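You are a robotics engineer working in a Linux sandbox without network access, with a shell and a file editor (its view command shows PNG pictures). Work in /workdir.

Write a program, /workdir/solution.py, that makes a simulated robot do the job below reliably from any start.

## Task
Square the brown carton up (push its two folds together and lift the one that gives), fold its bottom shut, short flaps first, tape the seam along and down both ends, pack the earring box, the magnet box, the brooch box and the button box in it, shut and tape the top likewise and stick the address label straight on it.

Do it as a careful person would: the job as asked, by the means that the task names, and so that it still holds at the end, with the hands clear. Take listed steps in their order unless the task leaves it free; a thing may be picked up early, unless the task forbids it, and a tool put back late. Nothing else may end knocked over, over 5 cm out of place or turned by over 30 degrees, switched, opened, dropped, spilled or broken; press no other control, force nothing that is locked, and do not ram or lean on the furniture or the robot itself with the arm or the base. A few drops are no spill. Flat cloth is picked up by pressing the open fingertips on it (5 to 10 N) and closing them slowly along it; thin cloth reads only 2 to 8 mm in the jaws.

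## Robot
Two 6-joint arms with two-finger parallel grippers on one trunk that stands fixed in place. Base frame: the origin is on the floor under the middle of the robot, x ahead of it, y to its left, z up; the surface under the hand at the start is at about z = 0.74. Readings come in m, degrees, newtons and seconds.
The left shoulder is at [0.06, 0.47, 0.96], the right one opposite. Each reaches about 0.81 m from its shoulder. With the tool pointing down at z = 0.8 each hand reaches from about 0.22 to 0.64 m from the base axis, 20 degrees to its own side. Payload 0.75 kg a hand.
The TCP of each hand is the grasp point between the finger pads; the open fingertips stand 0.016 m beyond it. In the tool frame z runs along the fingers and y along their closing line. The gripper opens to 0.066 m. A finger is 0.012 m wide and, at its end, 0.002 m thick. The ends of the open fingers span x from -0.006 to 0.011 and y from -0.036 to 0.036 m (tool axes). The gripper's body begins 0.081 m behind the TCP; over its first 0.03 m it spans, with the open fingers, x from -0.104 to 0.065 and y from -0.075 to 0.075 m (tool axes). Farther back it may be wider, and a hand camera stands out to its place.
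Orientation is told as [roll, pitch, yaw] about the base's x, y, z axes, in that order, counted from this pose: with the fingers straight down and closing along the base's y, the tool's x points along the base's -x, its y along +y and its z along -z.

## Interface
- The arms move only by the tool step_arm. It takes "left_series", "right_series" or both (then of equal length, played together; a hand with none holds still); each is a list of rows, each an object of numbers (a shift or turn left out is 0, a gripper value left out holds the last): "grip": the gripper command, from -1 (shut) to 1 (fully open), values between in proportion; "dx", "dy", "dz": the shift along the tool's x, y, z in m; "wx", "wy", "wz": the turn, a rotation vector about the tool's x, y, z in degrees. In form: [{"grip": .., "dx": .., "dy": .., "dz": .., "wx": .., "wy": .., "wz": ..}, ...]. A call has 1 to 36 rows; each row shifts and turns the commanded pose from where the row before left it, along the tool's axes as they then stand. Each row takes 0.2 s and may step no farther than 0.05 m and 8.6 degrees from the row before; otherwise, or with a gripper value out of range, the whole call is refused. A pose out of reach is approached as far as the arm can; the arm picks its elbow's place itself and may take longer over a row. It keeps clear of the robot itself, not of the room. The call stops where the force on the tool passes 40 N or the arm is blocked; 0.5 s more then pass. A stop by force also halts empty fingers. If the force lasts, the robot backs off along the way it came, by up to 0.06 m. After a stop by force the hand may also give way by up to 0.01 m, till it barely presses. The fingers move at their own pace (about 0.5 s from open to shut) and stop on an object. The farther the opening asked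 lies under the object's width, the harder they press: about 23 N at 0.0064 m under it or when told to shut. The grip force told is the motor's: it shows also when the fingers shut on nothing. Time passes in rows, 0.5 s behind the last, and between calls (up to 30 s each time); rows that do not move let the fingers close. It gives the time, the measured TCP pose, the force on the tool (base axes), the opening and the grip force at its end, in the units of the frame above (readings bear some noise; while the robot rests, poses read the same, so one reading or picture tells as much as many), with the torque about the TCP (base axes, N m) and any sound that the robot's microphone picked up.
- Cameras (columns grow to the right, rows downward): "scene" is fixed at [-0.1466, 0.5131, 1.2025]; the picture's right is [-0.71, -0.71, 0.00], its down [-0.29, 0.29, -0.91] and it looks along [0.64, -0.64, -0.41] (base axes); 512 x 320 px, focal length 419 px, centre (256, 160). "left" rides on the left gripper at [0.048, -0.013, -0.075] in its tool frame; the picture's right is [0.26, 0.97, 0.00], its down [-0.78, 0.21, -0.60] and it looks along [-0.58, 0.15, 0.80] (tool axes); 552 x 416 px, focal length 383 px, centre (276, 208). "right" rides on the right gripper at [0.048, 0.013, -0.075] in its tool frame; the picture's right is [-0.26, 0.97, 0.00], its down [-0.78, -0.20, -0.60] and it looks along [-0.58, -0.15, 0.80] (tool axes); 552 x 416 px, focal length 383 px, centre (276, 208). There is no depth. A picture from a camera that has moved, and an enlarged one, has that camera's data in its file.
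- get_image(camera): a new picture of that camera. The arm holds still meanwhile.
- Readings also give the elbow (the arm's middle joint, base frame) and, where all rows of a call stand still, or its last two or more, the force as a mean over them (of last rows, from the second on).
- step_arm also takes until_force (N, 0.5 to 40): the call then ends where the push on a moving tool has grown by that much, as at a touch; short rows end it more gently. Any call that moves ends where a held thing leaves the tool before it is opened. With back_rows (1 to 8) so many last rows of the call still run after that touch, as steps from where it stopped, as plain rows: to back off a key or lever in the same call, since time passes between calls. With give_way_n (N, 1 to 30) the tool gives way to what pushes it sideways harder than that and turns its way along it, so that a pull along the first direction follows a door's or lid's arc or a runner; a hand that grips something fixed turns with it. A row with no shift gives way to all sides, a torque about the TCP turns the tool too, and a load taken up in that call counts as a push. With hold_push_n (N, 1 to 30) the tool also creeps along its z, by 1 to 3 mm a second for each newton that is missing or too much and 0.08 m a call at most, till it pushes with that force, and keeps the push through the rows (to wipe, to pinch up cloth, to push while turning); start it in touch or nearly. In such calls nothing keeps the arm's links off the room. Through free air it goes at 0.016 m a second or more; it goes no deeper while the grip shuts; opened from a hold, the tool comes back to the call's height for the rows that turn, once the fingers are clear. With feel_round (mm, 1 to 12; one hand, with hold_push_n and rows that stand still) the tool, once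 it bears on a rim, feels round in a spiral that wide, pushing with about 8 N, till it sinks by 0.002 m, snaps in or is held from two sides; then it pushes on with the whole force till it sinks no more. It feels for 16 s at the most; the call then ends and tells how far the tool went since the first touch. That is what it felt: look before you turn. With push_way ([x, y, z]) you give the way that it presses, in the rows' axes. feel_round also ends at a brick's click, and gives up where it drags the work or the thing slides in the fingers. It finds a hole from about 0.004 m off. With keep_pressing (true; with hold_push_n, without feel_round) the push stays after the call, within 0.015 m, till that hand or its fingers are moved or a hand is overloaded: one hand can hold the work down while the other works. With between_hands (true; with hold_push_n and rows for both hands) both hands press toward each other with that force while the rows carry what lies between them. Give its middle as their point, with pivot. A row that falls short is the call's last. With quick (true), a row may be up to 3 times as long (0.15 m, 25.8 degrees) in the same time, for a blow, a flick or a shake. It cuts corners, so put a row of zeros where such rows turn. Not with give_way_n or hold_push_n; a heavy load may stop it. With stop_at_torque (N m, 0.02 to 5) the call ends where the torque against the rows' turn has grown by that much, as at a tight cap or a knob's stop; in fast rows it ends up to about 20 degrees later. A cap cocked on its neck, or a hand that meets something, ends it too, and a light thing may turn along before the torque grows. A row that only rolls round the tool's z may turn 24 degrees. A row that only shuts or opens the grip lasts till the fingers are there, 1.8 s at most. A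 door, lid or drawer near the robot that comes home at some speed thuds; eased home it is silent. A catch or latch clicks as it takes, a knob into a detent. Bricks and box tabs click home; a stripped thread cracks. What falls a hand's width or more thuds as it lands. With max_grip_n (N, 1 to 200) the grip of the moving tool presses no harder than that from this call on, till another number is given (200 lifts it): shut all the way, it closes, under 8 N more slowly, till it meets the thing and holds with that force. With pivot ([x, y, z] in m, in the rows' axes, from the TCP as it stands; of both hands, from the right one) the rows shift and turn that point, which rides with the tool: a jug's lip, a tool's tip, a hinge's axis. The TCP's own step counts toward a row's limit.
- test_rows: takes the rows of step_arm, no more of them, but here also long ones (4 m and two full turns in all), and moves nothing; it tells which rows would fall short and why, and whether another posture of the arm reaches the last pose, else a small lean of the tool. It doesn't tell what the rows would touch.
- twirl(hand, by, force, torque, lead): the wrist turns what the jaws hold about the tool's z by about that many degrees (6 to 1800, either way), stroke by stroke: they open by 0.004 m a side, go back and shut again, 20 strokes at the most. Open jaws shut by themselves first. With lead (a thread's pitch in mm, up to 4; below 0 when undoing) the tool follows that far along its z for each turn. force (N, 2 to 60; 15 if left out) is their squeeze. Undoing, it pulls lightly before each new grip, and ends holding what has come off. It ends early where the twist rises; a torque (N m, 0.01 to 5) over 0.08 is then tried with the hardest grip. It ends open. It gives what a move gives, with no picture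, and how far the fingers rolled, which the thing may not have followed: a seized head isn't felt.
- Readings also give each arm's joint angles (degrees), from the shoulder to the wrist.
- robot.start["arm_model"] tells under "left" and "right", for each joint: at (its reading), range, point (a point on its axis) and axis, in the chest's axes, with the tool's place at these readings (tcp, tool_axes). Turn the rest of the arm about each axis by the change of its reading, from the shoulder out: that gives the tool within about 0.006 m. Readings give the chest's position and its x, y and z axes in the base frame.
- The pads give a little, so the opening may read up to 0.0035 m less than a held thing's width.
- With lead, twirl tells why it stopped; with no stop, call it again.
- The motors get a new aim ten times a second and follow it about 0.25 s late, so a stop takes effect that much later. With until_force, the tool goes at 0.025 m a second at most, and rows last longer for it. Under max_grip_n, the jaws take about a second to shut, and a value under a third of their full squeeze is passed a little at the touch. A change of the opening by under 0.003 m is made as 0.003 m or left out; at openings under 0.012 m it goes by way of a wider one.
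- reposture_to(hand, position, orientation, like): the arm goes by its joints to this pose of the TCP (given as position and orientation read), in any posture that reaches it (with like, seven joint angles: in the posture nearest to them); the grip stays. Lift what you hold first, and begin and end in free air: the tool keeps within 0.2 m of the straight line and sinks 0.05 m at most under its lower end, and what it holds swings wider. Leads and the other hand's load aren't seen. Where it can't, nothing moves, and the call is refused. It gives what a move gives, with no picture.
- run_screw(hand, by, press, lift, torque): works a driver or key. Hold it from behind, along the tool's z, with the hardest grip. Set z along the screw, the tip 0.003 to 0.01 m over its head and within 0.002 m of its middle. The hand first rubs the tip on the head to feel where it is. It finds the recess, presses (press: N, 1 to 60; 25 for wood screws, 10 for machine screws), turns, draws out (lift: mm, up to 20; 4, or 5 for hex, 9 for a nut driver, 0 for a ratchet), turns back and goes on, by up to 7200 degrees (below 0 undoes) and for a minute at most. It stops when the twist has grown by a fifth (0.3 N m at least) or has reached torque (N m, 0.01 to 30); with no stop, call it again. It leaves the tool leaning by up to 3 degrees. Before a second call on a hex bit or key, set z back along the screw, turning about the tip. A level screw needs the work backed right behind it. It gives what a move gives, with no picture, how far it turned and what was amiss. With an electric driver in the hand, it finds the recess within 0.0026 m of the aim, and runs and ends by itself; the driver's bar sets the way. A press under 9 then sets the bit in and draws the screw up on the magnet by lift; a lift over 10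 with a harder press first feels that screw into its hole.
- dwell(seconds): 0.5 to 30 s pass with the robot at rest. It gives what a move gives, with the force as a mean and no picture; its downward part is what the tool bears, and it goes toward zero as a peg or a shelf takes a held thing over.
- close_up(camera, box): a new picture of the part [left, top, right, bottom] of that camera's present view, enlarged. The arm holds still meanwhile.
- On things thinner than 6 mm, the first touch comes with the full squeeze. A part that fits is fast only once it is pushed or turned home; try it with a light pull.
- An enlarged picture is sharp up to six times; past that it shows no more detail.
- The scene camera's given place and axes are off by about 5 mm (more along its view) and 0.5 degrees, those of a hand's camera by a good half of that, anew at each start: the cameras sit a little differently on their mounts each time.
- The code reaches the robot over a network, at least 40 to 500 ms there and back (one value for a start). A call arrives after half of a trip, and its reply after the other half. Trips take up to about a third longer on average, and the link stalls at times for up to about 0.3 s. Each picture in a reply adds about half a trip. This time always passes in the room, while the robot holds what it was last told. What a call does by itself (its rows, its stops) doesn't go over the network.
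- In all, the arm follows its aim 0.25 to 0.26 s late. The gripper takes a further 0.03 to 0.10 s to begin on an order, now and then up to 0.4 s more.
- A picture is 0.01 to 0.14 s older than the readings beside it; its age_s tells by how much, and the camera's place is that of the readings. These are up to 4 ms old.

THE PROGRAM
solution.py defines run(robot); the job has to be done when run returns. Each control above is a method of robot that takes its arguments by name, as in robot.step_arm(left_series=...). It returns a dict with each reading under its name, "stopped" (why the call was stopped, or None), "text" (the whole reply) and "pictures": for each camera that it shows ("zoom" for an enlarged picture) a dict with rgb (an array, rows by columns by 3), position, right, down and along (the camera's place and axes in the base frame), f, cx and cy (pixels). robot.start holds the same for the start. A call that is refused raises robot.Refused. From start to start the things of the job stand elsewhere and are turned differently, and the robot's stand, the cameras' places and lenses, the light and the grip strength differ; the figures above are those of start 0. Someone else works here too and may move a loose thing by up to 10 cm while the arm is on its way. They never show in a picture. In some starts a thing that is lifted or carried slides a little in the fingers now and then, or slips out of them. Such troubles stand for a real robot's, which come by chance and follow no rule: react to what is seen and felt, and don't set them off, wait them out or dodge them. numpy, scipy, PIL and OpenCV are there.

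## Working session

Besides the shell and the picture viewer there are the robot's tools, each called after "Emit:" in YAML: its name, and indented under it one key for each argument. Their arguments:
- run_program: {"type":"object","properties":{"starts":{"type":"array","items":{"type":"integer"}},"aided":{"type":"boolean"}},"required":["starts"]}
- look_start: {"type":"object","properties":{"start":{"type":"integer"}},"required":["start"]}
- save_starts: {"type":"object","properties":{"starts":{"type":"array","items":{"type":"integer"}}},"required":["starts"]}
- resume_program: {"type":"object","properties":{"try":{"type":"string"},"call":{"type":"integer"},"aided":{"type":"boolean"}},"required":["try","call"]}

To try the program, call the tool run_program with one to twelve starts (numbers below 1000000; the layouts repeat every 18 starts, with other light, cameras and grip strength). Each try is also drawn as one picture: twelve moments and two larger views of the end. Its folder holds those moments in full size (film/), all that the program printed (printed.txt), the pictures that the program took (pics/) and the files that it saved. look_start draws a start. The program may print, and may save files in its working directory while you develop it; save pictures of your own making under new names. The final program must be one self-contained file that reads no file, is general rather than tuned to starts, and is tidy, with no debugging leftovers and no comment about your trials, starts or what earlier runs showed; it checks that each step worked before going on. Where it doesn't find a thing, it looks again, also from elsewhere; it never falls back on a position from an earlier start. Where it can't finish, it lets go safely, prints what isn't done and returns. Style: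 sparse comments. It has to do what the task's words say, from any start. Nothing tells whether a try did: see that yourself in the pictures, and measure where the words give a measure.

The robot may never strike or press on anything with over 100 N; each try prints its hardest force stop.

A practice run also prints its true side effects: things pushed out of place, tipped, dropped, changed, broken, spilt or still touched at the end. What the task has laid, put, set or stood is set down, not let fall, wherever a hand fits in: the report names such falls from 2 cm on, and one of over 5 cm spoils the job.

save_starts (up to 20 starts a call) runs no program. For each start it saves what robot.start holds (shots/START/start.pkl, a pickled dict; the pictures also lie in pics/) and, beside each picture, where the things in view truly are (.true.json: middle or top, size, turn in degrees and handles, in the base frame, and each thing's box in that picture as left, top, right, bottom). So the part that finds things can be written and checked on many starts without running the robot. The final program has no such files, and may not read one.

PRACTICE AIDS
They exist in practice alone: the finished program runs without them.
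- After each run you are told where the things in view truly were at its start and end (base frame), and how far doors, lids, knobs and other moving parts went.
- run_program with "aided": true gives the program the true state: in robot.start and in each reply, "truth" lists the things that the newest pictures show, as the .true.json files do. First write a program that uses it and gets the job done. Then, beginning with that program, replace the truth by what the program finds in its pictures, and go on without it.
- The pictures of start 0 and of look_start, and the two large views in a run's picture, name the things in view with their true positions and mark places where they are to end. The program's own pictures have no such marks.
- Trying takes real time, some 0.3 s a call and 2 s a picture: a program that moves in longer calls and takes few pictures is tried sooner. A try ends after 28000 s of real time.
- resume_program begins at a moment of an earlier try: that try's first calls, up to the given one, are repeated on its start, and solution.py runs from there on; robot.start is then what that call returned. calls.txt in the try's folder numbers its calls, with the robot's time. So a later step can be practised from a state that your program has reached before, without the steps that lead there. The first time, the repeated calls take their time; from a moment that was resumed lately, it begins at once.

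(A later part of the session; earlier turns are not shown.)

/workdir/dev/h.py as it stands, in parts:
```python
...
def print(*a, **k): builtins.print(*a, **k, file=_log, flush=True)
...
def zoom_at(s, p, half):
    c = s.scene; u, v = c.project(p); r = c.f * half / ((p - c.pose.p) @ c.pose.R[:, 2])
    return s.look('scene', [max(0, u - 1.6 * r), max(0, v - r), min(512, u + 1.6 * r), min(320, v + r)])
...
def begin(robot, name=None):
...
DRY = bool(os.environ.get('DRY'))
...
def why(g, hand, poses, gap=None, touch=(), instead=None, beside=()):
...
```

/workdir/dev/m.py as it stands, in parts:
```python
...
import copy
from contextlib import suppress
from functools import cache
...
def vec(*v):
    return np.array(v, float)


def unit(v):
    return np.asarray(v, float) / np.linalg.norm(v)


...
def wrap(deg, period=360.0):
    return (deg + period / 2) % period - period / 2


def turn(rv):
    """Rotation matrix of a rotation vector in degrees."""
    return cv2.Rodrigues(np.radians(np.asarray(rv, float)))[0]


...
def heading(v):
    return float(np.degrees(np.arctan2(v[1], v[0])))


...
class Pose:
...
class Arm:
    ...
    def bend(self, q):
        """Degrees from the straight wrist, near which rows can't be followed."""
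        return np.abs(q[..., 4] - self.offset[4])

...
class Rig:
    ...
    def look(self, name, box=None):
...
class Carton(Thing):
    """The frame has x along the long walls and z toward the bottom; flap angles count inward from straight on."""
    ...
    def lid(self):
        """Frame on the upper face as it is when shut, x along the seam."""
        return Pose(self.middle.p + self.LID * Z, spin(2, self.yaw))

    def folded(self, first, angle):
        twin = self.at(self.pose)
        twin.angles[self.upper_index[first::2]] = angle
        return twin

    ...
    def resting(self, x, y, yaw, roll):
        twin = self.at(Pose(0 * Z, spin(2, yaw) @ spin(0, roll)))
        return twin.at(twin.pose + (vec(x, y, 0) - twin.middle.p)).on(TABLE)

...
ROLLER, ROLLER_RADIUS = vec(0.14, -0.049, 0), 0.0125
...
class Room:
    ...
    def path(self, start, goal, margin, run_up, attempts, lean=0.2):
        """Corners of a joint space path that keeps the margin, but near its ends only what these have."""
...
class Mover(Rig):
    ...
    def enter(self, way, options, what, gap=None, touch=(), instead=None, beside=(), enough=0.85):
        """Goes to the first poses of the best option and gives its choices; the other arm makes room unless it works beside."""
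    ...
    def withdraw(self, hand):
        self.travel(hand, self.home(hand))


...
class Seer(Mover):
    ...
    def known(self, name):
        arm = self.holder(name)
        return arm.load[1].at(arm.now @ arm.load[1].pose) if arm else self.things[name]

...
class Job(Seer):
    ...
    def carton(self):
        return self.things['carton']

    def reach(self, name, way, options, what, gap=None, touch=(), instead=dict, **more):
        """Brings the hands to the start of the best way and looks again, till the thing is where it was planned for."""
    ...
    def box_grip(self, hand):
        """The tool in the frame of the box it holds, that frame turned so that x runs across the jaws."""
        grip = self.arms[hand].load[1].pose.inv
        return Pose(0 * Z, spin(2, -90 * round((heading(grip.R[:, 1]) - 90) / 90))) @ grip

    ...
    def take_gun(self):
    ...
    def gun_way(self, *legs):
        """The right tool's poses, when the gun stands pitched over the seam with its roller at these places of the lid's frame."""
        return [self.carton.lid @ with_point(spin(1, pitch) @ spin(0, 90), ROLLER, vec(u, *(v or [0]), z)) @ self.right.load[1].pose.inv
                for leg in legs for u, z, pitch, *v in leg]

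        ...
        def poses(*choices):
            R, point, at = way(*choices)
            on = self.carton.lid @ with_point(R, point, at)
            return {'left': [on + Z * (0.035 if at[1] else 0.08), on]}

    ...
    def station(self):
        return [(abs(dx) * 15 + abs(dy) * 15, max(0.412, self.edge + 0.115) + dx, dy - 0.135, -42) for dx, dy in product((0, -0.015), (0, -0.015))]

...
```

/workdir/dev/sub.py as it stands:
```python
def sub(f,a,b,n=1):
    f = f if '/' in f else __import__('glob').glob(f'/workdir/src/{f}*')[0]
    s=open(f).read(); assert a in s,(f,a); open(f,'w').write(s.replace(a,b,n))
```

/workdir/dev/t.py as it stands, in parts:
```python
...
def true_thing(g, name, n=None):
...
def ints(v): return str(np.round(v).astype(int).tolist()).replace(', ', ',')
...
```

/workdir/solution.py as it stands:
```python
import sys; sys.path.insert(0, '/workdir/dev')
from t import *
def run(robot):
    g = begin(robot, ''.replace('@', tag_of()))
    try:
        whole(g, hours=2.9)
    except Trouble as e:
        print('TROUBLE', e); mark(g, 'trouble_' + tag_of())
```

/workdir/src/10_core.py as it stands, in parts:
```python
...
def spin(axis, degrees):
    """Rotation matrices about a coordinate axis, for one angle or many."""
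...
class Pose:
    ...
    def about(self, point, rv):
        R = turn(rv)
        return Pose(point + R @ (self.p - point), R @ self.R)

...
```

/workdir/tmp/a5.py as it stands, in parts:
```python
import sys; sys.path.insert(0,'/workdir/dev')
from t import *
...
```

View /workdir/tmp/m.png

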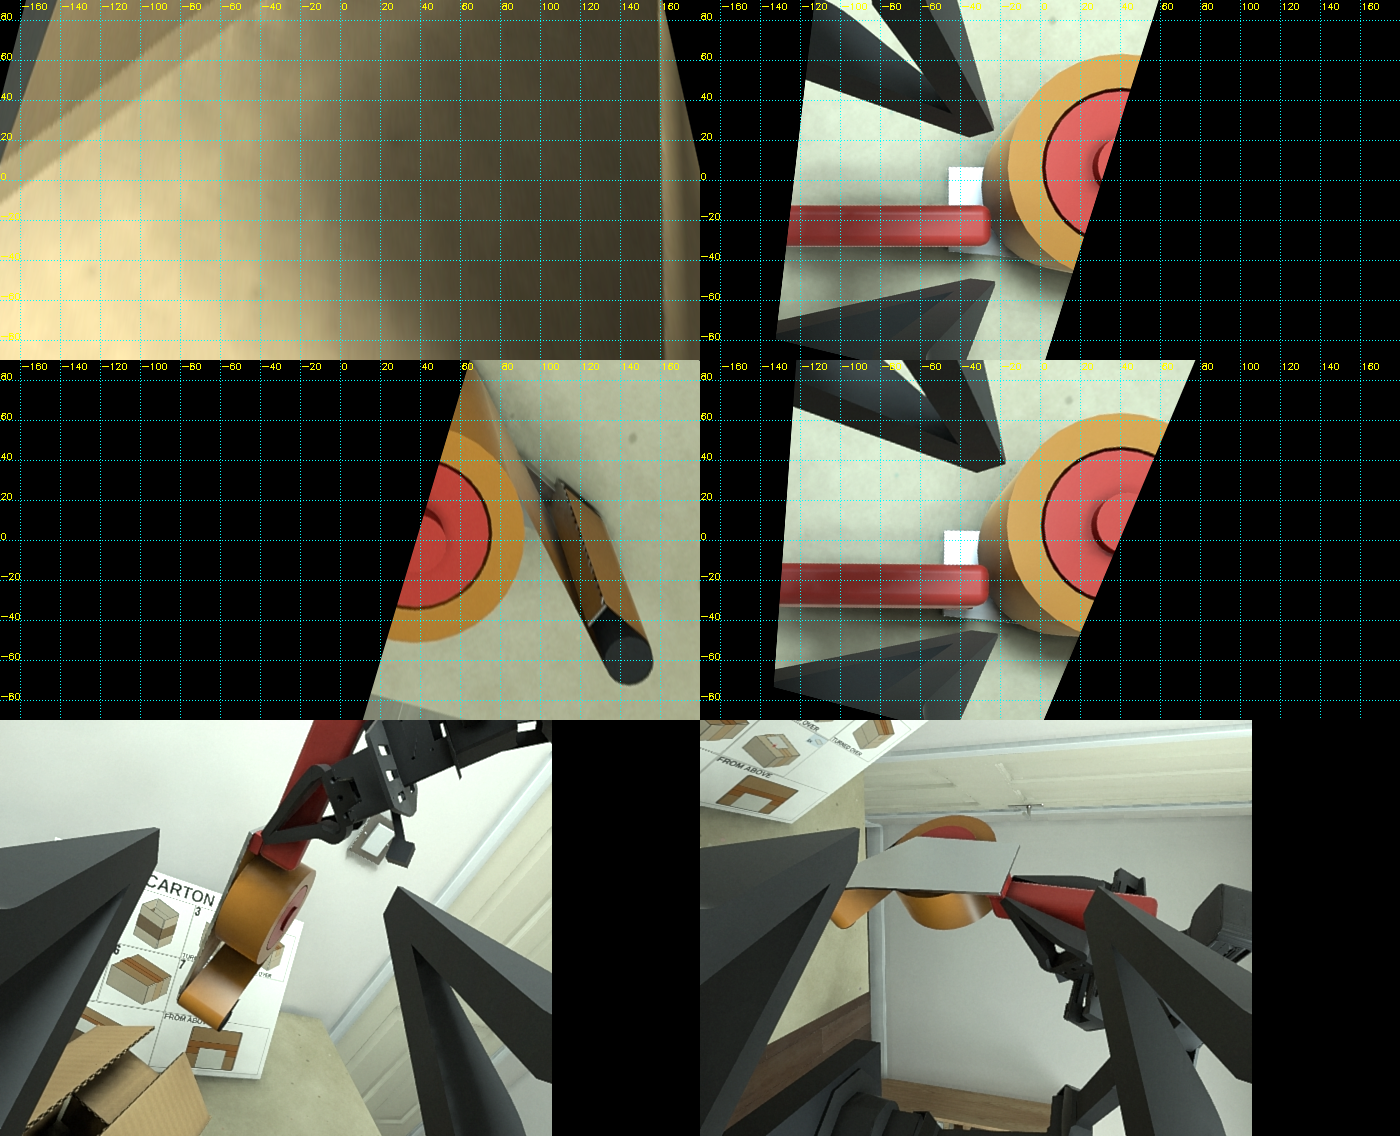

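```bash
cd /workdir && cat > tmp/a6.py <<'E'
import os; os.environ['DRY']='1'
import sys; sys.path.insert(0,'/workdir/dev')
from t import *
for ck in ('shut_56','shut2_58','shut2_69'):
    g=begin(None,ck); a=g.right
    x,y,yaw=g.station()[0][1:]
    g.things['carton']=g.carton.resting(x,y,yaw,g.carton.roll).folded(0,90).folded(1,90)
    with __import__('contextlib').redirect_stdout(None): g.withdraw('left'); g.take_gun()
    print(ck,x,g.carton.lid.p,g.edge)
    for z in (-0.01,-0.03,-0.045,-0.06,-0.076):
        out=[]
        for pitch in (12,16,20,24,28):
            P=g.gun_way([(-0.121,z,pitch)]); w=why(g,'right',P,None,['carton','table']).split('|')
            w=max(w,key=lambda s:int(s.split()[1])); out.append(f"{pitch}: m{w.split()[1]} q5 {w.split('q5')[1]}".replace(", '0/1'",''))
        print(z,' '.join(out))
E
python3 tmp/a6.py | cut -c1-220
```

```text
shut_56 0.412 [ 0.412  -0.135   0.9156] 0.24300000000000005
-0.01 12: m14 q5  98 (8, 'robot', 9)  16: m17 q5  96 (14, 'robot', 9)  20: m21 q5  94 (22, 'robot', 9)  24: m24 q5  93 (30, 'robot', 9)  28: m27 q5  91 (33, 'robot', 0) 
-0.03 12: m13 q5  97 (8, 'robot', 9)  16: m16 q5  95 (14, 'robot', 9)  20: m19 q5  94 (22, 'robot', 9)  24: m23 q5  92 (30, 'robot', 9)  28: m26 q5  90 (32, 'robot', 0) 
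-0.045 12: m11 q5  97 (8, 'robot', 9)  16: m15 q5  95 (14, 'robot', 9)  20: m18 q5  93 (22, 'robot', 9)  24: m22 q5  91 (30, 'robot', 9)  28: m25 q5  89 (32, 'robot', 0) 
-0.06 12: m10 q5  96 (8, 'robot', 9)  16: m13 q5  94 (14, 'robot', 9)  20: m17 q5  92 (22, 'robot', 9)  24: m21 q5  90 (30, 'robot', 9)  28: m24 q5  88 (31, 'robot', 0) 
-0.076 12: m8 q5  96 (5, 'robot', 24)  16: m12 q5  94 (14, 'robot', 9)  20: m16 q5  92 (22, 'robot', 9)  24: m19 q5  90 (30, 'robot', 9)  28: m23 q5  87 (31, 'robot', 0) 
shut2_58 0.412 [ 0.412 -0.135  0.843] 0.25300000000000006
-0.01 12: m7 q5  96 (-2, 'robot', 24)  16: m11 q5  94 (14, 'robot', 9)  20: m15 q5  92 (22, 'robot', 9)  24: m19 q5  89 (30, 'robot', 9)  28: m23 q5  87 (31, 'robot', 0) 
-0.03 12: m5 q5  96 (-22, 'robot', 24)  16: m9 q5  93 (-4, 'robot', 24)  20: m13 q5  91 (13, 'robot', 24)  24: m17 q5  88 (30, 'robot', 9)  28: m21 q5  86 (30, 'robot', 0) 
-0.045 12: m3 q5  95 (-37, 'robot', 24)  16: m7 q5  93 (-19, 'robot', 24)  20: m11 q5  90 (-2, 'robot', 24)  24: m15 q5  88 (15, 'robot', 24)  28: m19 q5  85 (30, 'robot', 0) 
-0.06 12: m1 q5  95 (-52, 'robot', 24)  16: m5 q5  93 (-34, 'robot', 24)  20: m10 q5  90 (-17, 'robot', 24)  24: m14 q5  87 (0, 'robot', 24)  28: m18 q5  84 (17, 'robot', 24) 
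-0.076 12: m-1 q5  95 (-68, 'robot', 24)  16: m3 q5  92 (-50, 'robot', 24)  20: m8 q5  90 (-33, 'robot', 24)  24: m12 q5  87 (-16, 'robot', 24)  28: m16 q5  84 (1, 'robot', 24) 
shut2_69 0.4200000000000001 [ 0.42  -0.135  0.843] 0.3050000000000001
-0.01 12: m7 q5  95 (-2, 'robot', 24)  16: m11 q5  93 (16, 'robot', 24)  20: m15 q5  91 (30, 'robot', 9)  24: m19 q5  88 (30, 'robot', 0)  28: m23 q5  86 (31, 'robot', 0) 
-0.03 12: m5 q5  95 (-22, 'robot', 24)  16: m9 q5  93 (-4, 'robot', 24)  20: m13 q5  90 (13, 'robot', 24)  24: m17 q5  88 (30, 'robot', 0)  28: m21 q5  85 (30, 'robot', 0) 
-0.045 12: m3 q5  94 (-37, 'robot', 24)  16: m7 q5  92 (-19, 'robot', 24)  20: m12 q5  90 (-2, 'robot', 24)  24: m16 q5  87 (15, 'robot', 24)  28: m20 q5  84 (30, 'robot', 0) 
-0.06 12: m1 q5  94 (-52, 'robot', 24)  16: m6 q5  92 (-34, 'robot', 24)  20: m10 q5  89 (-17, 'robot', 24)  24: m14 q5  87 (0, 'robot', 24)  28: m18 q5  84 (17, 'robot', 24) 
-0.076 12: m-1 q5  94 (-68, 'robot', 24)  16: m4 q5  92 (-50, 'robot', 24)  20: m8 q5  89 (-33, 'robot', 24)  24: m12 q5  86 (-16, 'robot', 24)  28: m16 q5  83 (1, 'robot', 24) 
```

```bash
cd /workdir && cp -r src tmp/src_090 && cat dev/sub.py dev/go && cat > tmp/e1.py <<'E'
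import sys; sys.path.insert(0,'/workdir/dev')
from sub import sub
sub('45', """        options = [((pitch - 28) / 15 + abs(low - 28 + 4 * min(self.failures, 1)) / 20, low, pitch) for low, pitch in product((28, 24), (28, 31, 34, 37))]
""", """        options = [((pitch - 22) / 40 + (low - 20) / 40, low, pitch) for low, pitch in product((20, 24), (22, 28, 31, 34, 37))]
""")
E
python3 tmp/e1.py && cat >> dev/t.py <<'E'
def gun_true(g, tag=''):
    if DRY: return
    n = g.n + 1; zoom_at(g, g.carton.lid.p, 0.2); g.look('right'); t = g.truth['red tape gun']; C = true_thing(g, 'carton')
    L = C.lid.inv; M = g.carton.lid.inv @ g.known('gun').pose
    c, h = L @ vec(*t['centre']), L @ vec(*t['handles'][0]); d = unit(c - h); d0 = M.R @ unit(vec(0.0933, 0.017, 0))
    T = Pose(c, turn(np.degrees(np.cross(d0, d))) @ M.R); e = M.R.T @ np.degrees(np.cross(d0, d))
    print(f"      TRUE{tag} #{g.n} {'OLD' * (t['n'] < n)} roller {ints(T @ ROLLER * 1000)} model {ints(M @ ROLLER * 1000)} pitch {np.degrees(np.arctan2(-T.R[2, 0], T.R[0, 0])):.0f} lat {e[1]:.0f} inplane {e[2]:.0f} shift {ints(M.R.T @ (c - M.p) * 1000)} tilt {t['tilt']} carton {ints(((g.gauge @ C.lid).p - g.carton.lid.p) * 1000)} {wrap((g.gauge @ C.lid).R[1, 0] * 0 + heading((g.gauge @ C.lid).R[:, 0]) - g.carton.yaw):.1f} flaps {ints(C.upper)}")
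def watch_gun():
    f = Job.check_gun; Job.check_gun = lambda g, at: (f(g, at), gun_true(g))
    h = Job.hold_seam; Job.hold_seam = lambda g, p: (gun_true(g, ' before'), h(g, p))
E
dev/go shut_56 "watch_gun(); g.succeeds(g.seal); g.is_taped = lambda: False; g.succeeds(g.seal)" && cat solution.py && dev/dry 1 12
```

```text
def sub(f,a,b,n=1):
    f = f if '/' in f else __import__('glob').glob(f'/workdir/src/{f}*')[0]
    s=open(f).read(); assert a in s,(f,a); open(f,'w').write(s.replace(a,b,n))
#!/bin/bash
# go CK 'python statements'  -> writes solution.py
cat > /workdir/solution.py <<EOF
import sys; sys.path.insert(0, '/workdir/dev')
from t import *
def run(robot):
    g = begin(robot, '$1'.replace('@', tag_of()))
    try:
$(echo "$2" | sed 's/^/        /')
    except Trouble as e:
        print('TROUBLE', e); mark(g, 'trouble_' + tag_of())
EOF
import sys; sys.path.insert(0, '/workdir/dev')
from t import *
def run(robot):
    g = begin(robot, 'shut_56'.replace('@', tag_of()))
    try:
        watch_gun(); g.succeeds(g.seal); g.is_taped = lambda: False; g.succeeds(g.seal)
    except Trouble as e:
        print('TROUBLE', e); mark(g, 'trouble_' + tag_of())
      [-90.   0.  12.] [-95.  -4.  -3.] 17 0.0218 [-1.4 -0.5 -8.3]
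      [-102.    0.   12.] [-107.   -4.   -3.] 17 0.0218 [-1.4 -0.5 -8.3]
      [-121.    0.  -12.] [-103.   -1.   -9.] 19 0.0218 [-1.4 -0.5 -8.3]
      [-121.    0.  -30.] [-102.   -1.  -27.] 19 0.0218 [-1.4 -0.5 -8.3]
      [-121.    0.  -45.] [-102.   -1.  -42.] 19 0.0218 [-1.4 -0.5 -8.3]
      [-121.    0.  -60.] [-102.   -2.  -57.] 19 0.0218 [-1.4 -0.5 -8.3]
      [-121.    0.  -76.] [-102.   -2.  -73.] 19 0.0218 [-1.4 -0.5 -8.3]
#355 hold the gun up: [0.13, 0.09, 80] {r: (33, 59)} 0s
#356 put the tape gun back: [0, 0, 0] {r: (33, 17)} 0s
TROUBLE 361 seal Trouble('the tape does not cover the seam')
      at seal
dry ok
```

```bash
cd /workdir && cat > tmp/e2.py <<'E'
import sys; sys.path.insert(0,'/workdir/dev')
from sub import sub
sub('40', """        def way(short):
            floor = self.carton.lid - Z * (2 * Carton.LID - Carton.BOARD - under - short)
            place = floor @ Pose(Y * side * (Carton.WIDE / 2 - length / 2 - 0.003), spin(2, side * 90))
            inward = floor.R[:, 1] * -side
            return {'left': [place @ self.box_grip('left') + inward * a + Z * up for a, up in
                             ((0.012, 0.16 - under), (0.012, 0.1 - under), (0.006, 0.07 - under), (0, 0.03), (0, -0.002))]}

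        options = [(short * 10, short) for short in (0, 0.004, 0.008)]
""", """        def way(short, lean):
            \"\"\"The hand comes in leaning toward its shoulder, or the wrist would be out of reach.\"\"\"
            floor = self.carton.lid - Z * (2 * Carton.LID - Carton.BOARD - under - short)
            on = floor @ Pose(Y * side * (Carton.WIDE / 2 - length / 2 - 0.003), spin(2, side * 90)) @ self.box_grip('left')
            stops = (0.012, 0.215 - under), (0.012, 0.15 - under), (0.012, 0.1 - under), (0, 0.06 - under), (0, -0.002)
            return {'left': [on.about(floor.p, -floor.R[:, 1] * (lean + 55 * up)) + floor.R @ vec(-0.15 * up, -side * inward, up) for inward, up in stops]}

        options = [(short * 10 + lean / 60, short, lean) for short, lean in product((0, 0.004, 0.008), (0, 5))]
""")
sub('40', "[poses[-1] + 0.03 * Z] + poses[-3::-1]", "[poses[-1] + 0.03 * Z] + poses[-2::-1]")
sub('40', "above, on = way(*self.enter(way, options, f'put the {name} aside', None, ['table', 'beyond'], instead, enough=0.3))[hand]",
 "above, on = way(*self.enter(way, options, f'put the {name} aside', None, ['table', 'beyond'], instead, enough=0.3)[:3], False)[hand]")
sub('14', """            need = np.minimum(given + 0.08 * way, np.maximum(given, 0.006) + 0.08 * np.maximum(way - run_up, 0)).min(1, initial=margin)
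""", """            need = np.minimum(given + 0.08 * way, np.maximum(given, 0.006) + 0.08 * np.maximum(way - run_up, 0)).min(1, initial=margin)
            need += 0.02 * (arm.bend(qs) < min(9, arm.bend(ends).min()))
""")
sub('14', '''"""Corners of a joint space path that keeps the margin, but near its ends only what these have."""''',
 '''"""Corners of a joint space path that keeps the margin: near its ends only what these have, through the straight wrist more."""''')
E
python3 tmp/e2.py && grep -n "def about" -A6 src/10_core.py && (time dev/all) 2>&1 | cut -c1-200
```

```text
98:    def about(self, point, rv):
99-        R = turn(rv)
100-        return Pose(point + R @ (self.p - point), R @ self.R)
101-
102-    def toward(self, other, share):
103-        return Pose(self.p + (other.p - self.p) * share, self.R @ turn(rotvec(self.R.T @ other.R) * share))
104-
0: == label 372 ok (44s)
1: == label 374 ok (59s)
2: == label 378 ok (69s)
3: == label 387 ok (70s)
4: == label 393 ok (52s)
5: == label 378 ok (52s)
6: == label 374 ok (31s)
7: == label 403 ok (86s)
8: == label 374 ok (50s)
9: == label 400 ok (74s)
10: == label 390 ok (52s)
11: == label 379 ok (37s)
12: == label 387 ok (60s)
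13: == label 362 ok (29s)
14: == label 386 ok (42s)
15: == label 357 ok (36s)
16: == label 364 ok (22s)
17: == label 390 ok (56s)

real	7m59.618s
user	15m6.976s
sys	0m4.665s
```

```bash
cd /workdir && grep -h "path " tmp/dry_*.txt | sort | uniq -c | sort -rn | head -12; grep -h "pack the\|tape the seam" tmp/dry_[0-9]*.txt | sed 's/^#[0-9]* //; s/ [0-9]*s$//' | awk '{$NF=""; $(NF-1)=""; print}' | sort | uniq -c; grep -c "path.*FAILED" runs/090*/log.txt | tr '\n' ' '
```

```text
      1    path left 0.025 3 ends [-35.  28.]
      1    path left 0.025 3 ends [ 47. -12.]
      1    path left 0.023 FAILED ends [28. 47.]
     36 pack the brooch box: [0, 0] {l:  
     36 pack the button box: [0, 0] {l:  
     36 pack the earring box: [0, 0] {l:  
     36 pack the magnet box: [0, 0] {l:  
     15 tape the seam: [20, 22] {r:  
     13 tape the seam: [20, 37] {r:  
      3 tape the seam: [24, 28] {r:  
      5 tape the seam: [24, 34] {r:  
runs/090_start56/log.txt:0 runs/090_start58/log.txt:0 runs/090_start67/log.txt:0 runs/090_start68/log.txt:0 runs/090_start69/log.txt:0 runs/090_start70/log.txt:1 runs/090_start71/log.txt:0 runs/090_start72/log.txt:1 runs/090_start73/log.txt:0 runs/090_start74/log.txt:0 runs/090_start75/log.txt:0 
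```

Emit:
resume_program:
  try: "090_start56"
  call: 225
  aided: true

```text
start 56: the program crashed; ended at 1144 s after 301 calls; force stops 0; side effects: none; picture: runs/091_start56/film.png
truly, at the start (base frame, m): brown carton middle [0.43, -0.161, 0.742], turned -90.0 degrees; earring box middle [0.305, 0.08, 0.753], turned -69.0 degrees; brown carton inside top [0.388, -0.161, 0.818], turned -90.0 degrees; magnet box middle [0.344, 0.245, 0.755], turned -152.0 degrees; brooch box middle [0.425, 0.039, 0.752], turned -92.0 degrees; button box middle [0.462, 0.209, 0.754], turned 41.0 degrees; address label middle [0.57, 0.094, 0.815], turned -90.0 degrees; brown carton front bottom flap middle [0.344, -0.161, 0.742], turned to 0.0 degrees (shut 90.0, open 0.0); brown carton left bottom flap middle [0.348, -0.131, 0.748], turned to 0.0 degrees (shut 90.0, open 0.0); brown carton back bottom flap middle [0.344, -0.311, 0.751], turned to 0.0 degrees (shut 90.0, open 0.0); brown carton left wall middle [0.43, -0.131, 0.748], turned to 2.0 degrees (shut 90.0, open 0.0); brown carton back wall middle [0.43, -0.311, 0.751], turned to 178.0 degrees (shut 90.0, open 0.0); brown carton left top flap middle [0.512, -0.131, 0.748], turned to 0.0 degrees (shut 90.0, open 0.0); brown carton front top flap middle [0.516, -0.161, 0.742], turned to 0.0 degrees (shut 90.0, open 0.0); brown carton back top flap middle [0.516, -0.311, 0.751], turned to 0.0 degrees (shut 90.0, open 0.0); label feeder middle [0.596, 0.094, 0.777], turned -90.0 degrees
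truly, at the end (base frame, m): brown carton middle [0.364, -0.185, 0.864], turned -42.0 degrees; earring box middle [0.28, 0.332, 0.753], turned 2.0 degrees; brown carton inside top [0.415, -0.127, 0.906], turned -42.0 degrees; magnet box middle [0.344, 0.245, 0.755], turned -152.0 degrees; brooch box middle [0.495, 0.319, 0.752], turned 1.0 degrees; button box middle [0.402, 0.32, 0.754], turned -89.0 degrees; address label middle [0.57, 0.094, 0.815], turned -90.0 degrees; red tape gun middle [0.461, -0.588, 0.769], turned 14.0 degrees; brown carton back bottom flap middle [0.442, -0.099, 0.912], turned to 90.2 degrees (shut 90.0, open 0.0); brown carton left bottom flap middle [0.364, -0.082, 0.908], turned to 90.0 degrees (shut 90.0, open 0.0); brown carton back wall middle [0.468, -0.071, 0.864], turned to 90.6 degrees (shut 90.0, open 0.0); brown carton front bottom flap middle [0.39, -0.156, 0.912], turned to 90.3 degrees (shut 90.0, open 0.0); brown carton left wall middle [0.336, -0.056, 0.864], turned to 89.4 degrees (shut 90.0, open 0.0)
truly, parts that move: brown carton front bottom flap turns from 90 (shut) to 0 (open) degrees: 0 at the start, -0.1 to 90.6 on the way, 90.3 at the end; brown carton left bottom flap turns from 90 (shut) to 0 (open) degrees: 0 at the start, 0 to 150.7 on the way, 90 at the end; brown carton back bottom flap turns from 90 (shut) to 0 (open) degrees: 0 at the start, 0 to 90.6 on the way, 90.2 at the end; brown carton left wall turns from 90 (shut) to 0 (open) degrees: 2 at the start, 2 to 135 on the way, 89.4 at the end; brown carton back wall turns from 90 (shut) to 0 (open) degrees: 178 at the start, 45 to 178 on the way, 90.6 at the end; brown carton left top flap turns from 90 (shut) to 0 (open) degrees: 0 at the start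, 0 to 1 on the way, 0.9 at the end; brown carton front top flap turns from 90 (shut) to 0 (open) degrees: 0 at the start, 0 to 4.2 on the way, 0.5 at the end; brown carton back top flap turns from 90 (shut) to 0 (open) degrees: 0 at the start, -2.3 to 1.1 on the way, -1.2 at the end
Traceback (most recent call last):
  File "/workdir/dev/t.py", line 123, in succeeds
    try: action(*a, **k); return True
         ~~~~~~^^^^^^^^^
  File "m.py", line 2259, in seal
    raise Trouble('the tape does not cover the seam')
m.Trouble: the tape does not cover the seam

During handling of the above exception, another exception occurred:

Traceback (most recent call last):
  File "solution.py", line 6, in run
    watch_gun(); g.succeeds(g.seal); g.is_taped = lambda: False; g.succeeds(g.seal)
                                                                 ~~~~~~~~~~^^^^^^^^
  File "/workdir/dev/t.py", line 129, in succeeds
    if g.troubles < 4 and not DRY: mark(g, f'trouble{g.troubles}_{tag_of()}')
                                   ~~~~^^^^^^^^^^^^^^^^^^^^^^^^^^^^^^^^^^^^^^
  File "/workdir/dev/h.py", line 56, in mark
    pickle.dump(s, open(f'/workdir/ck/{name}.pkl', 'wb')); s.robot = rb
    ~~~~~~~~~~~^^^^^^^^^^^^^^^^^^^^^^^^^^^^^^^^^^^^^^^^^^
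AttributeError: Can't get local object 'run.<locals>.<lambda>'
```

```bash
cd /workdir; grep -E "TRUE|heard|tape_on|^#|TROUBLE|gun \[" runs/091_start56/log.txt | sed 's/  */ /g; s/TEXT [0-9]* \[.heard: //; s/ flaps.*//' | awk '/rip|snap/{printf "%s", $0; next} {print}' | cut -c1-150
```

```text
#226 move the carton: [(0.412, -0.135, -42), (1, 32, 30, 180)] {l: (11, 18), r: (39, 43)} 0s
#243 pick the tape gun up: [0, 42] {r: (36, 25)} 0s
 unm #247-249 gun [450,-602,771] yaw 9 d2 a0.85/48 s1.1 err [0,-3,0] 0.2 0s
#253 hold the gun up: [0.13, 0.09, 80] {r: (33, 39)} 0s
 obs #256-260 gun [525,-233,1151] yaw -34 d15 a0.63/150 s1.7 err [4,3,1] 2s
#261 tape the seam: [20, 22] {r: (12, 16)} 0s
 TRUE before #271 roller [147,-2,-43] model [141,0,-41] pitch 86 lat -4 inplane -1 shift [3,8,-7] tilt 86 carton [-3,11,0] -5.3
#271 hold the carton: [-0.07, 42] {l: (33, 20)} 0s
 rip'] TRUE #280 roller [123,-16,-45] model [113,0,-43] pitch 82 lat -6 inplane 3 shift [1,3,3] tilt 86 carton [-3,-2,0] 0.3
 rip'] TRUE #283 roller [123,-16,-27] model [112,-1,-26] pitch 82 lat -6 inplane 3 shift [0,3,2] tilt 86 carton [-3,-2,0] 0.3
 rip'] TRUE #286 roller [123,-16,-2] model [112,0,-2] pitch 82 lat -6 inplane 3 shift [-1,3,3] tilt 86 carton [-3,-2,0] 0.3
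 rip'] TRUE #291 roller [83,-17,14] model [90,4,13] pitch 82 lat -7 inplane -2 shift [1,-1,4] tilt 85 carton [-3,-2,0] 0.3
 rip'] TRUE #294 roller [68,-21,14] model [75,-1,14] pitch 82 lat -7 inplane -2 shift [2,-2,4] tilt 85 carton [-3,-2,0] 0.3
 TRUE #297 roller [48,-24,14] model [56,-3,14] pitch 83 lat -7 inplane -3 shift [2,-1,4] tilt 85 carton [-3,-2,0] 0.3
 TRUE #300 roller [27,-24,14] model [36,-4,14] pitch 83 lat -7 inplane -3 shift [2,-3,4] tilt 85 carton [-3,-2,0] 0.3
 TRUE #307 roller [24,-25,14] model [31,-4,14] pitch 83 lat -7 inplane -2 shift [2,-2,5] tilt 85 carton [-2,0,0] 0.2
 TRUE #310 roller [6,-24,14] model [7,-2,13] pitch 71 lat -7 inplane -0 shift [1,0,5] tilt 86 carton [-2,0,0] 0.2
 TRUE #313 roller [-18,-23,12] model [-23,-3,10] pitch 60 lat -6 inplane 2 shift [0,1,5] tilt 88 carton [-2,0,0] 0.2
 snap'] TRUE #316 roller [-48,-23,13] model [-55,-3,8] pitch 50 lat -7 inplane 3 shift [-1,2,5] tilt 90 carton [-2,0,0] 0.2
 TRUE #319 roller [-82,-26,12] model [-87,-5,6] pitch 42 lat -7 inplane 2 shift [-1,1,5] tilt 90 carton [-2,0,0] 0.1
#319 hold the carton: [-0.02, -65, 72, 1] {l: (8, 14)} 0s
 TRUE #329 roller [-85,-25,13] model [-90,-2,6] pitch 42 lat -8 inplane 3 shift [-2,2,4] tilt 90 carton [-3,-2,0] 0.0
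 TRUE #332 roller [-94,-24,13] model [-99,-4,5] pitch 35 lat -7 inplane 3 shift [-2,2,3] tilt 90 carton [-3,-2,0] 0.0
 rip'] TRUE #337 roller [-124,-25,-28] model [-111,-3,-11] pitch 26 lat -8 inplane -6 shift [1,-5,4] tilt 95 carton [-3,-2,0] -0.0
 TRUE #340 roller [-127,-33,-50] model [-109,-3,-28] pitch 27 lat -11 inplane -7 shift [0,-8,7] tilt 95 carton [-3,-2,0] 0.0
 TRUE #343 roller [-126,-32,-65] model [-109,-2,-43] pitch 27 lat -11 inplane -7 shift [0,-8,7] tilt 96 carton [-3,-2,0] -0.0
 TRUE #346 roller [-127,-33,-80] model [-108,-1,-58] pitch 27 lat -11 inplane -8 shift [0,-8,7] tilt 96 carton [-3,-2,0] -0.0
 TRUE #349 roller [-125,-34,-93] model [-107,-2,-74] pitch 29 lat -11 inplane -7 shift [1,-7,7] tilt 95 carton [-3,-2,0] -0.0
 snap']#366 hold the gun up: [0.13, 0.09, 80] {r: (31, 59)} 0s
 obs #368-373 gun [518,-241,1150] yaw -95 d29 a0.78/106 s1.6 err [2,-1,0] 4s
#373 put the tape gun back: [0, 0, 0] {r: (37, 27)} 0s
 obs #379-381 gun [445,-596,769] yaw 15 d22 a0.86/90 s1.3 err [0,-2,-1] 0.6 0s
 tape_on #381-391 False
TROUBLE 391 seal Trouble('the tape does not cover the seam')
#392 pick the tape gun up: [0, 42] {r: (38, 22)} 0s
 unm #395-396 gun [445,-596,770] yaw 15 d1 a0.77/63 s1.1 err [0,-3,-1] 0.8 0s
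#403 hold the gun up: [0.13, 0.09, 80] {r: (33, 59)} 0s
 obs #406-409 gun [523,-235,1155] yaw -51 d11 a0.65/156 s1.6 err [6,3,-1] 1s
#410 tape the seam: [20, 28] {r: (16, 16)} 0s
 TRUE before #417 roller [141,-10,-43] model [141,0,-43] pitch 85 lat -3 inplane -0 shift [0,0,2] tilt 88 carton [-3,0,0] -0.2
#417 hold the carton: [-0.06, 50] {l: (33, 27)} 0s
 rip'] TRUE #424 roller [123,-12,-41] model [113,0,-41] pitch 82 lat -4 inplane 3 shift [-1,2,3] tilt 88 carton [-3,0,-1] -0.2
 rip'] TRUE #427 roller [123,-14,-22] model [112,-1,-22] pitch 81 lat -4 inplane 4 shift [-1,2,4] tilt 88 carton [-3,0,-1] -0.2
 rip'] TRUE #430 roller [122,-13,-1] model [111,1,-1] pitch 81 lat -4 inplane 4 shift [-2,2,4] tilt 88 carton [-3,0,-1] -0.2
 rip'] TRUE #435 roller [84,-14,13] model [88,3,12] pitch 82 lat -5 inplane -1 shift [0,-2,5] tilt 87 carton [-2,1,-1] -0.5
 TRUE #438 roller [70,-18,14] model [75,-2,13] pitch 81 lat -5 inplane -1 shift [0,-2,5] tilt 87 carton [-2,1,-1] -0.4
 rip'] TRUE #441 roller [51,-21,14] model [55,-3,13] pitch 81 lat -5 inplane -1 shift [0,-2,6] tilt 87 carton [-2,1,-1] -0.4
 rip'] TRUE #444 roller [33,-20,13] model [36,-3,13] pitch 81 lat -5 inplane -0 shift [0,-1,6] tilt 87 carton [-2,1,-1] -0.4
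 TRUE #451 roller [28,-25,13] model [31,-7,13] pitch 82 lat -5 inplane -1 shift [1,-1,6] tilt 87 carton [-2,1,0] -0.3
 rip'] TRUE #454 roller [4,-18,13] model [6,-2,13] pitch 71 lat -5 inplane 0 shift [-1,-1,6] tilt 89 carton [-2,1,-1] -0.3
 rip, rip'] TRUE #457 roller [-24,-21,13] model [-24,-2,11] pitch 61 lat -5 inplane 1 shift [-2,-1,7] tilt 90 carton [-2,1,-1] -0.3
 rip'] TRUE #460 roller [-54,-22,14] model [-57,-3,10] pitch 52 lat -5 inplane 2 shift [-2,0,7] tilt 90 carton [-2,1,-1] -0.3
 TRUE #463 roller [-87,-24,13] model [-89,-3,8] pitch 43 lat -6 inplane 2 shift [-3,1,7] tilt 90 carton [-2,1,-1] -0.3
#463 hold the carton: [-0.02, -65, 72, 1] {l: (9, 13)} 0s
 TRUE #473 roller [-88,-20,12] model [-91,0,7] pitch 42 lat -6 inplane 2 shift [-2,0,5] tilt 90 carton [-3,0,0] -0.1
 TRUE #476 roller [-100,-23,12] model [-101,-2,6] pitch 36 lat -7 inplane 2 shift [-4,0,5] tilt 91 carton [-3,-1,0] -0.1
 snap, rip'] TRUE #481 roller [-125,-28,-26] model [-111,-2,-11] pitch 25 lat -8 inplane -5 shift [-1,-6,7] tilt 97 carton [-3,-1,-1] -0.0
 TRUE #484 roller [-126,-29,-46] model [-110,-2,-28] pitch 26 lat -9 inplane -6 shift [-1,-7,8] tilt 97 carton [-3,-1,-1] -0.1
 TRUE #487 roller [-127,-29,-61] model [-110,-2,-43] pitch 26 lat -9 inplane -6 shift [-2,-7,8] tilt 97 carton [-3,-1,-1] -0.0
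 TRUE #490 roller [-126,-31,-76] model [-109,-2,-58] pitch 29 lat -9 inplane -7 shift [-1,-7,8] tilt 96 carton [-3,-1,-1] -0.0
 TRUE #493 roller [-126,-31,-89] model [-107,-1,-72] pitch 34 lat -10 inplane -7 shift [-1,-8,8] tilt 95 carton [-3,-1,-1] -0.0
 snap']#510 hold the gun up: [0.13, 0.09, 80] {r: (38, 62)} 0s
 obs #512-517 gun [514,-242,1153] yaw -67 d25 a0.68/103 s1.7 err [1,-1,0] 4s
#517 put the tape gun back: [0, 0, 0] {r: (37, 28)} 0s
 obs #524-526 gun [447,-597,769] yaw 14 d21 a0.84/82 s1.3 err [0,-2,-1] 1.1 0s
TROUBLE 526 seal Trouble('the tape does not cover the seam')
```

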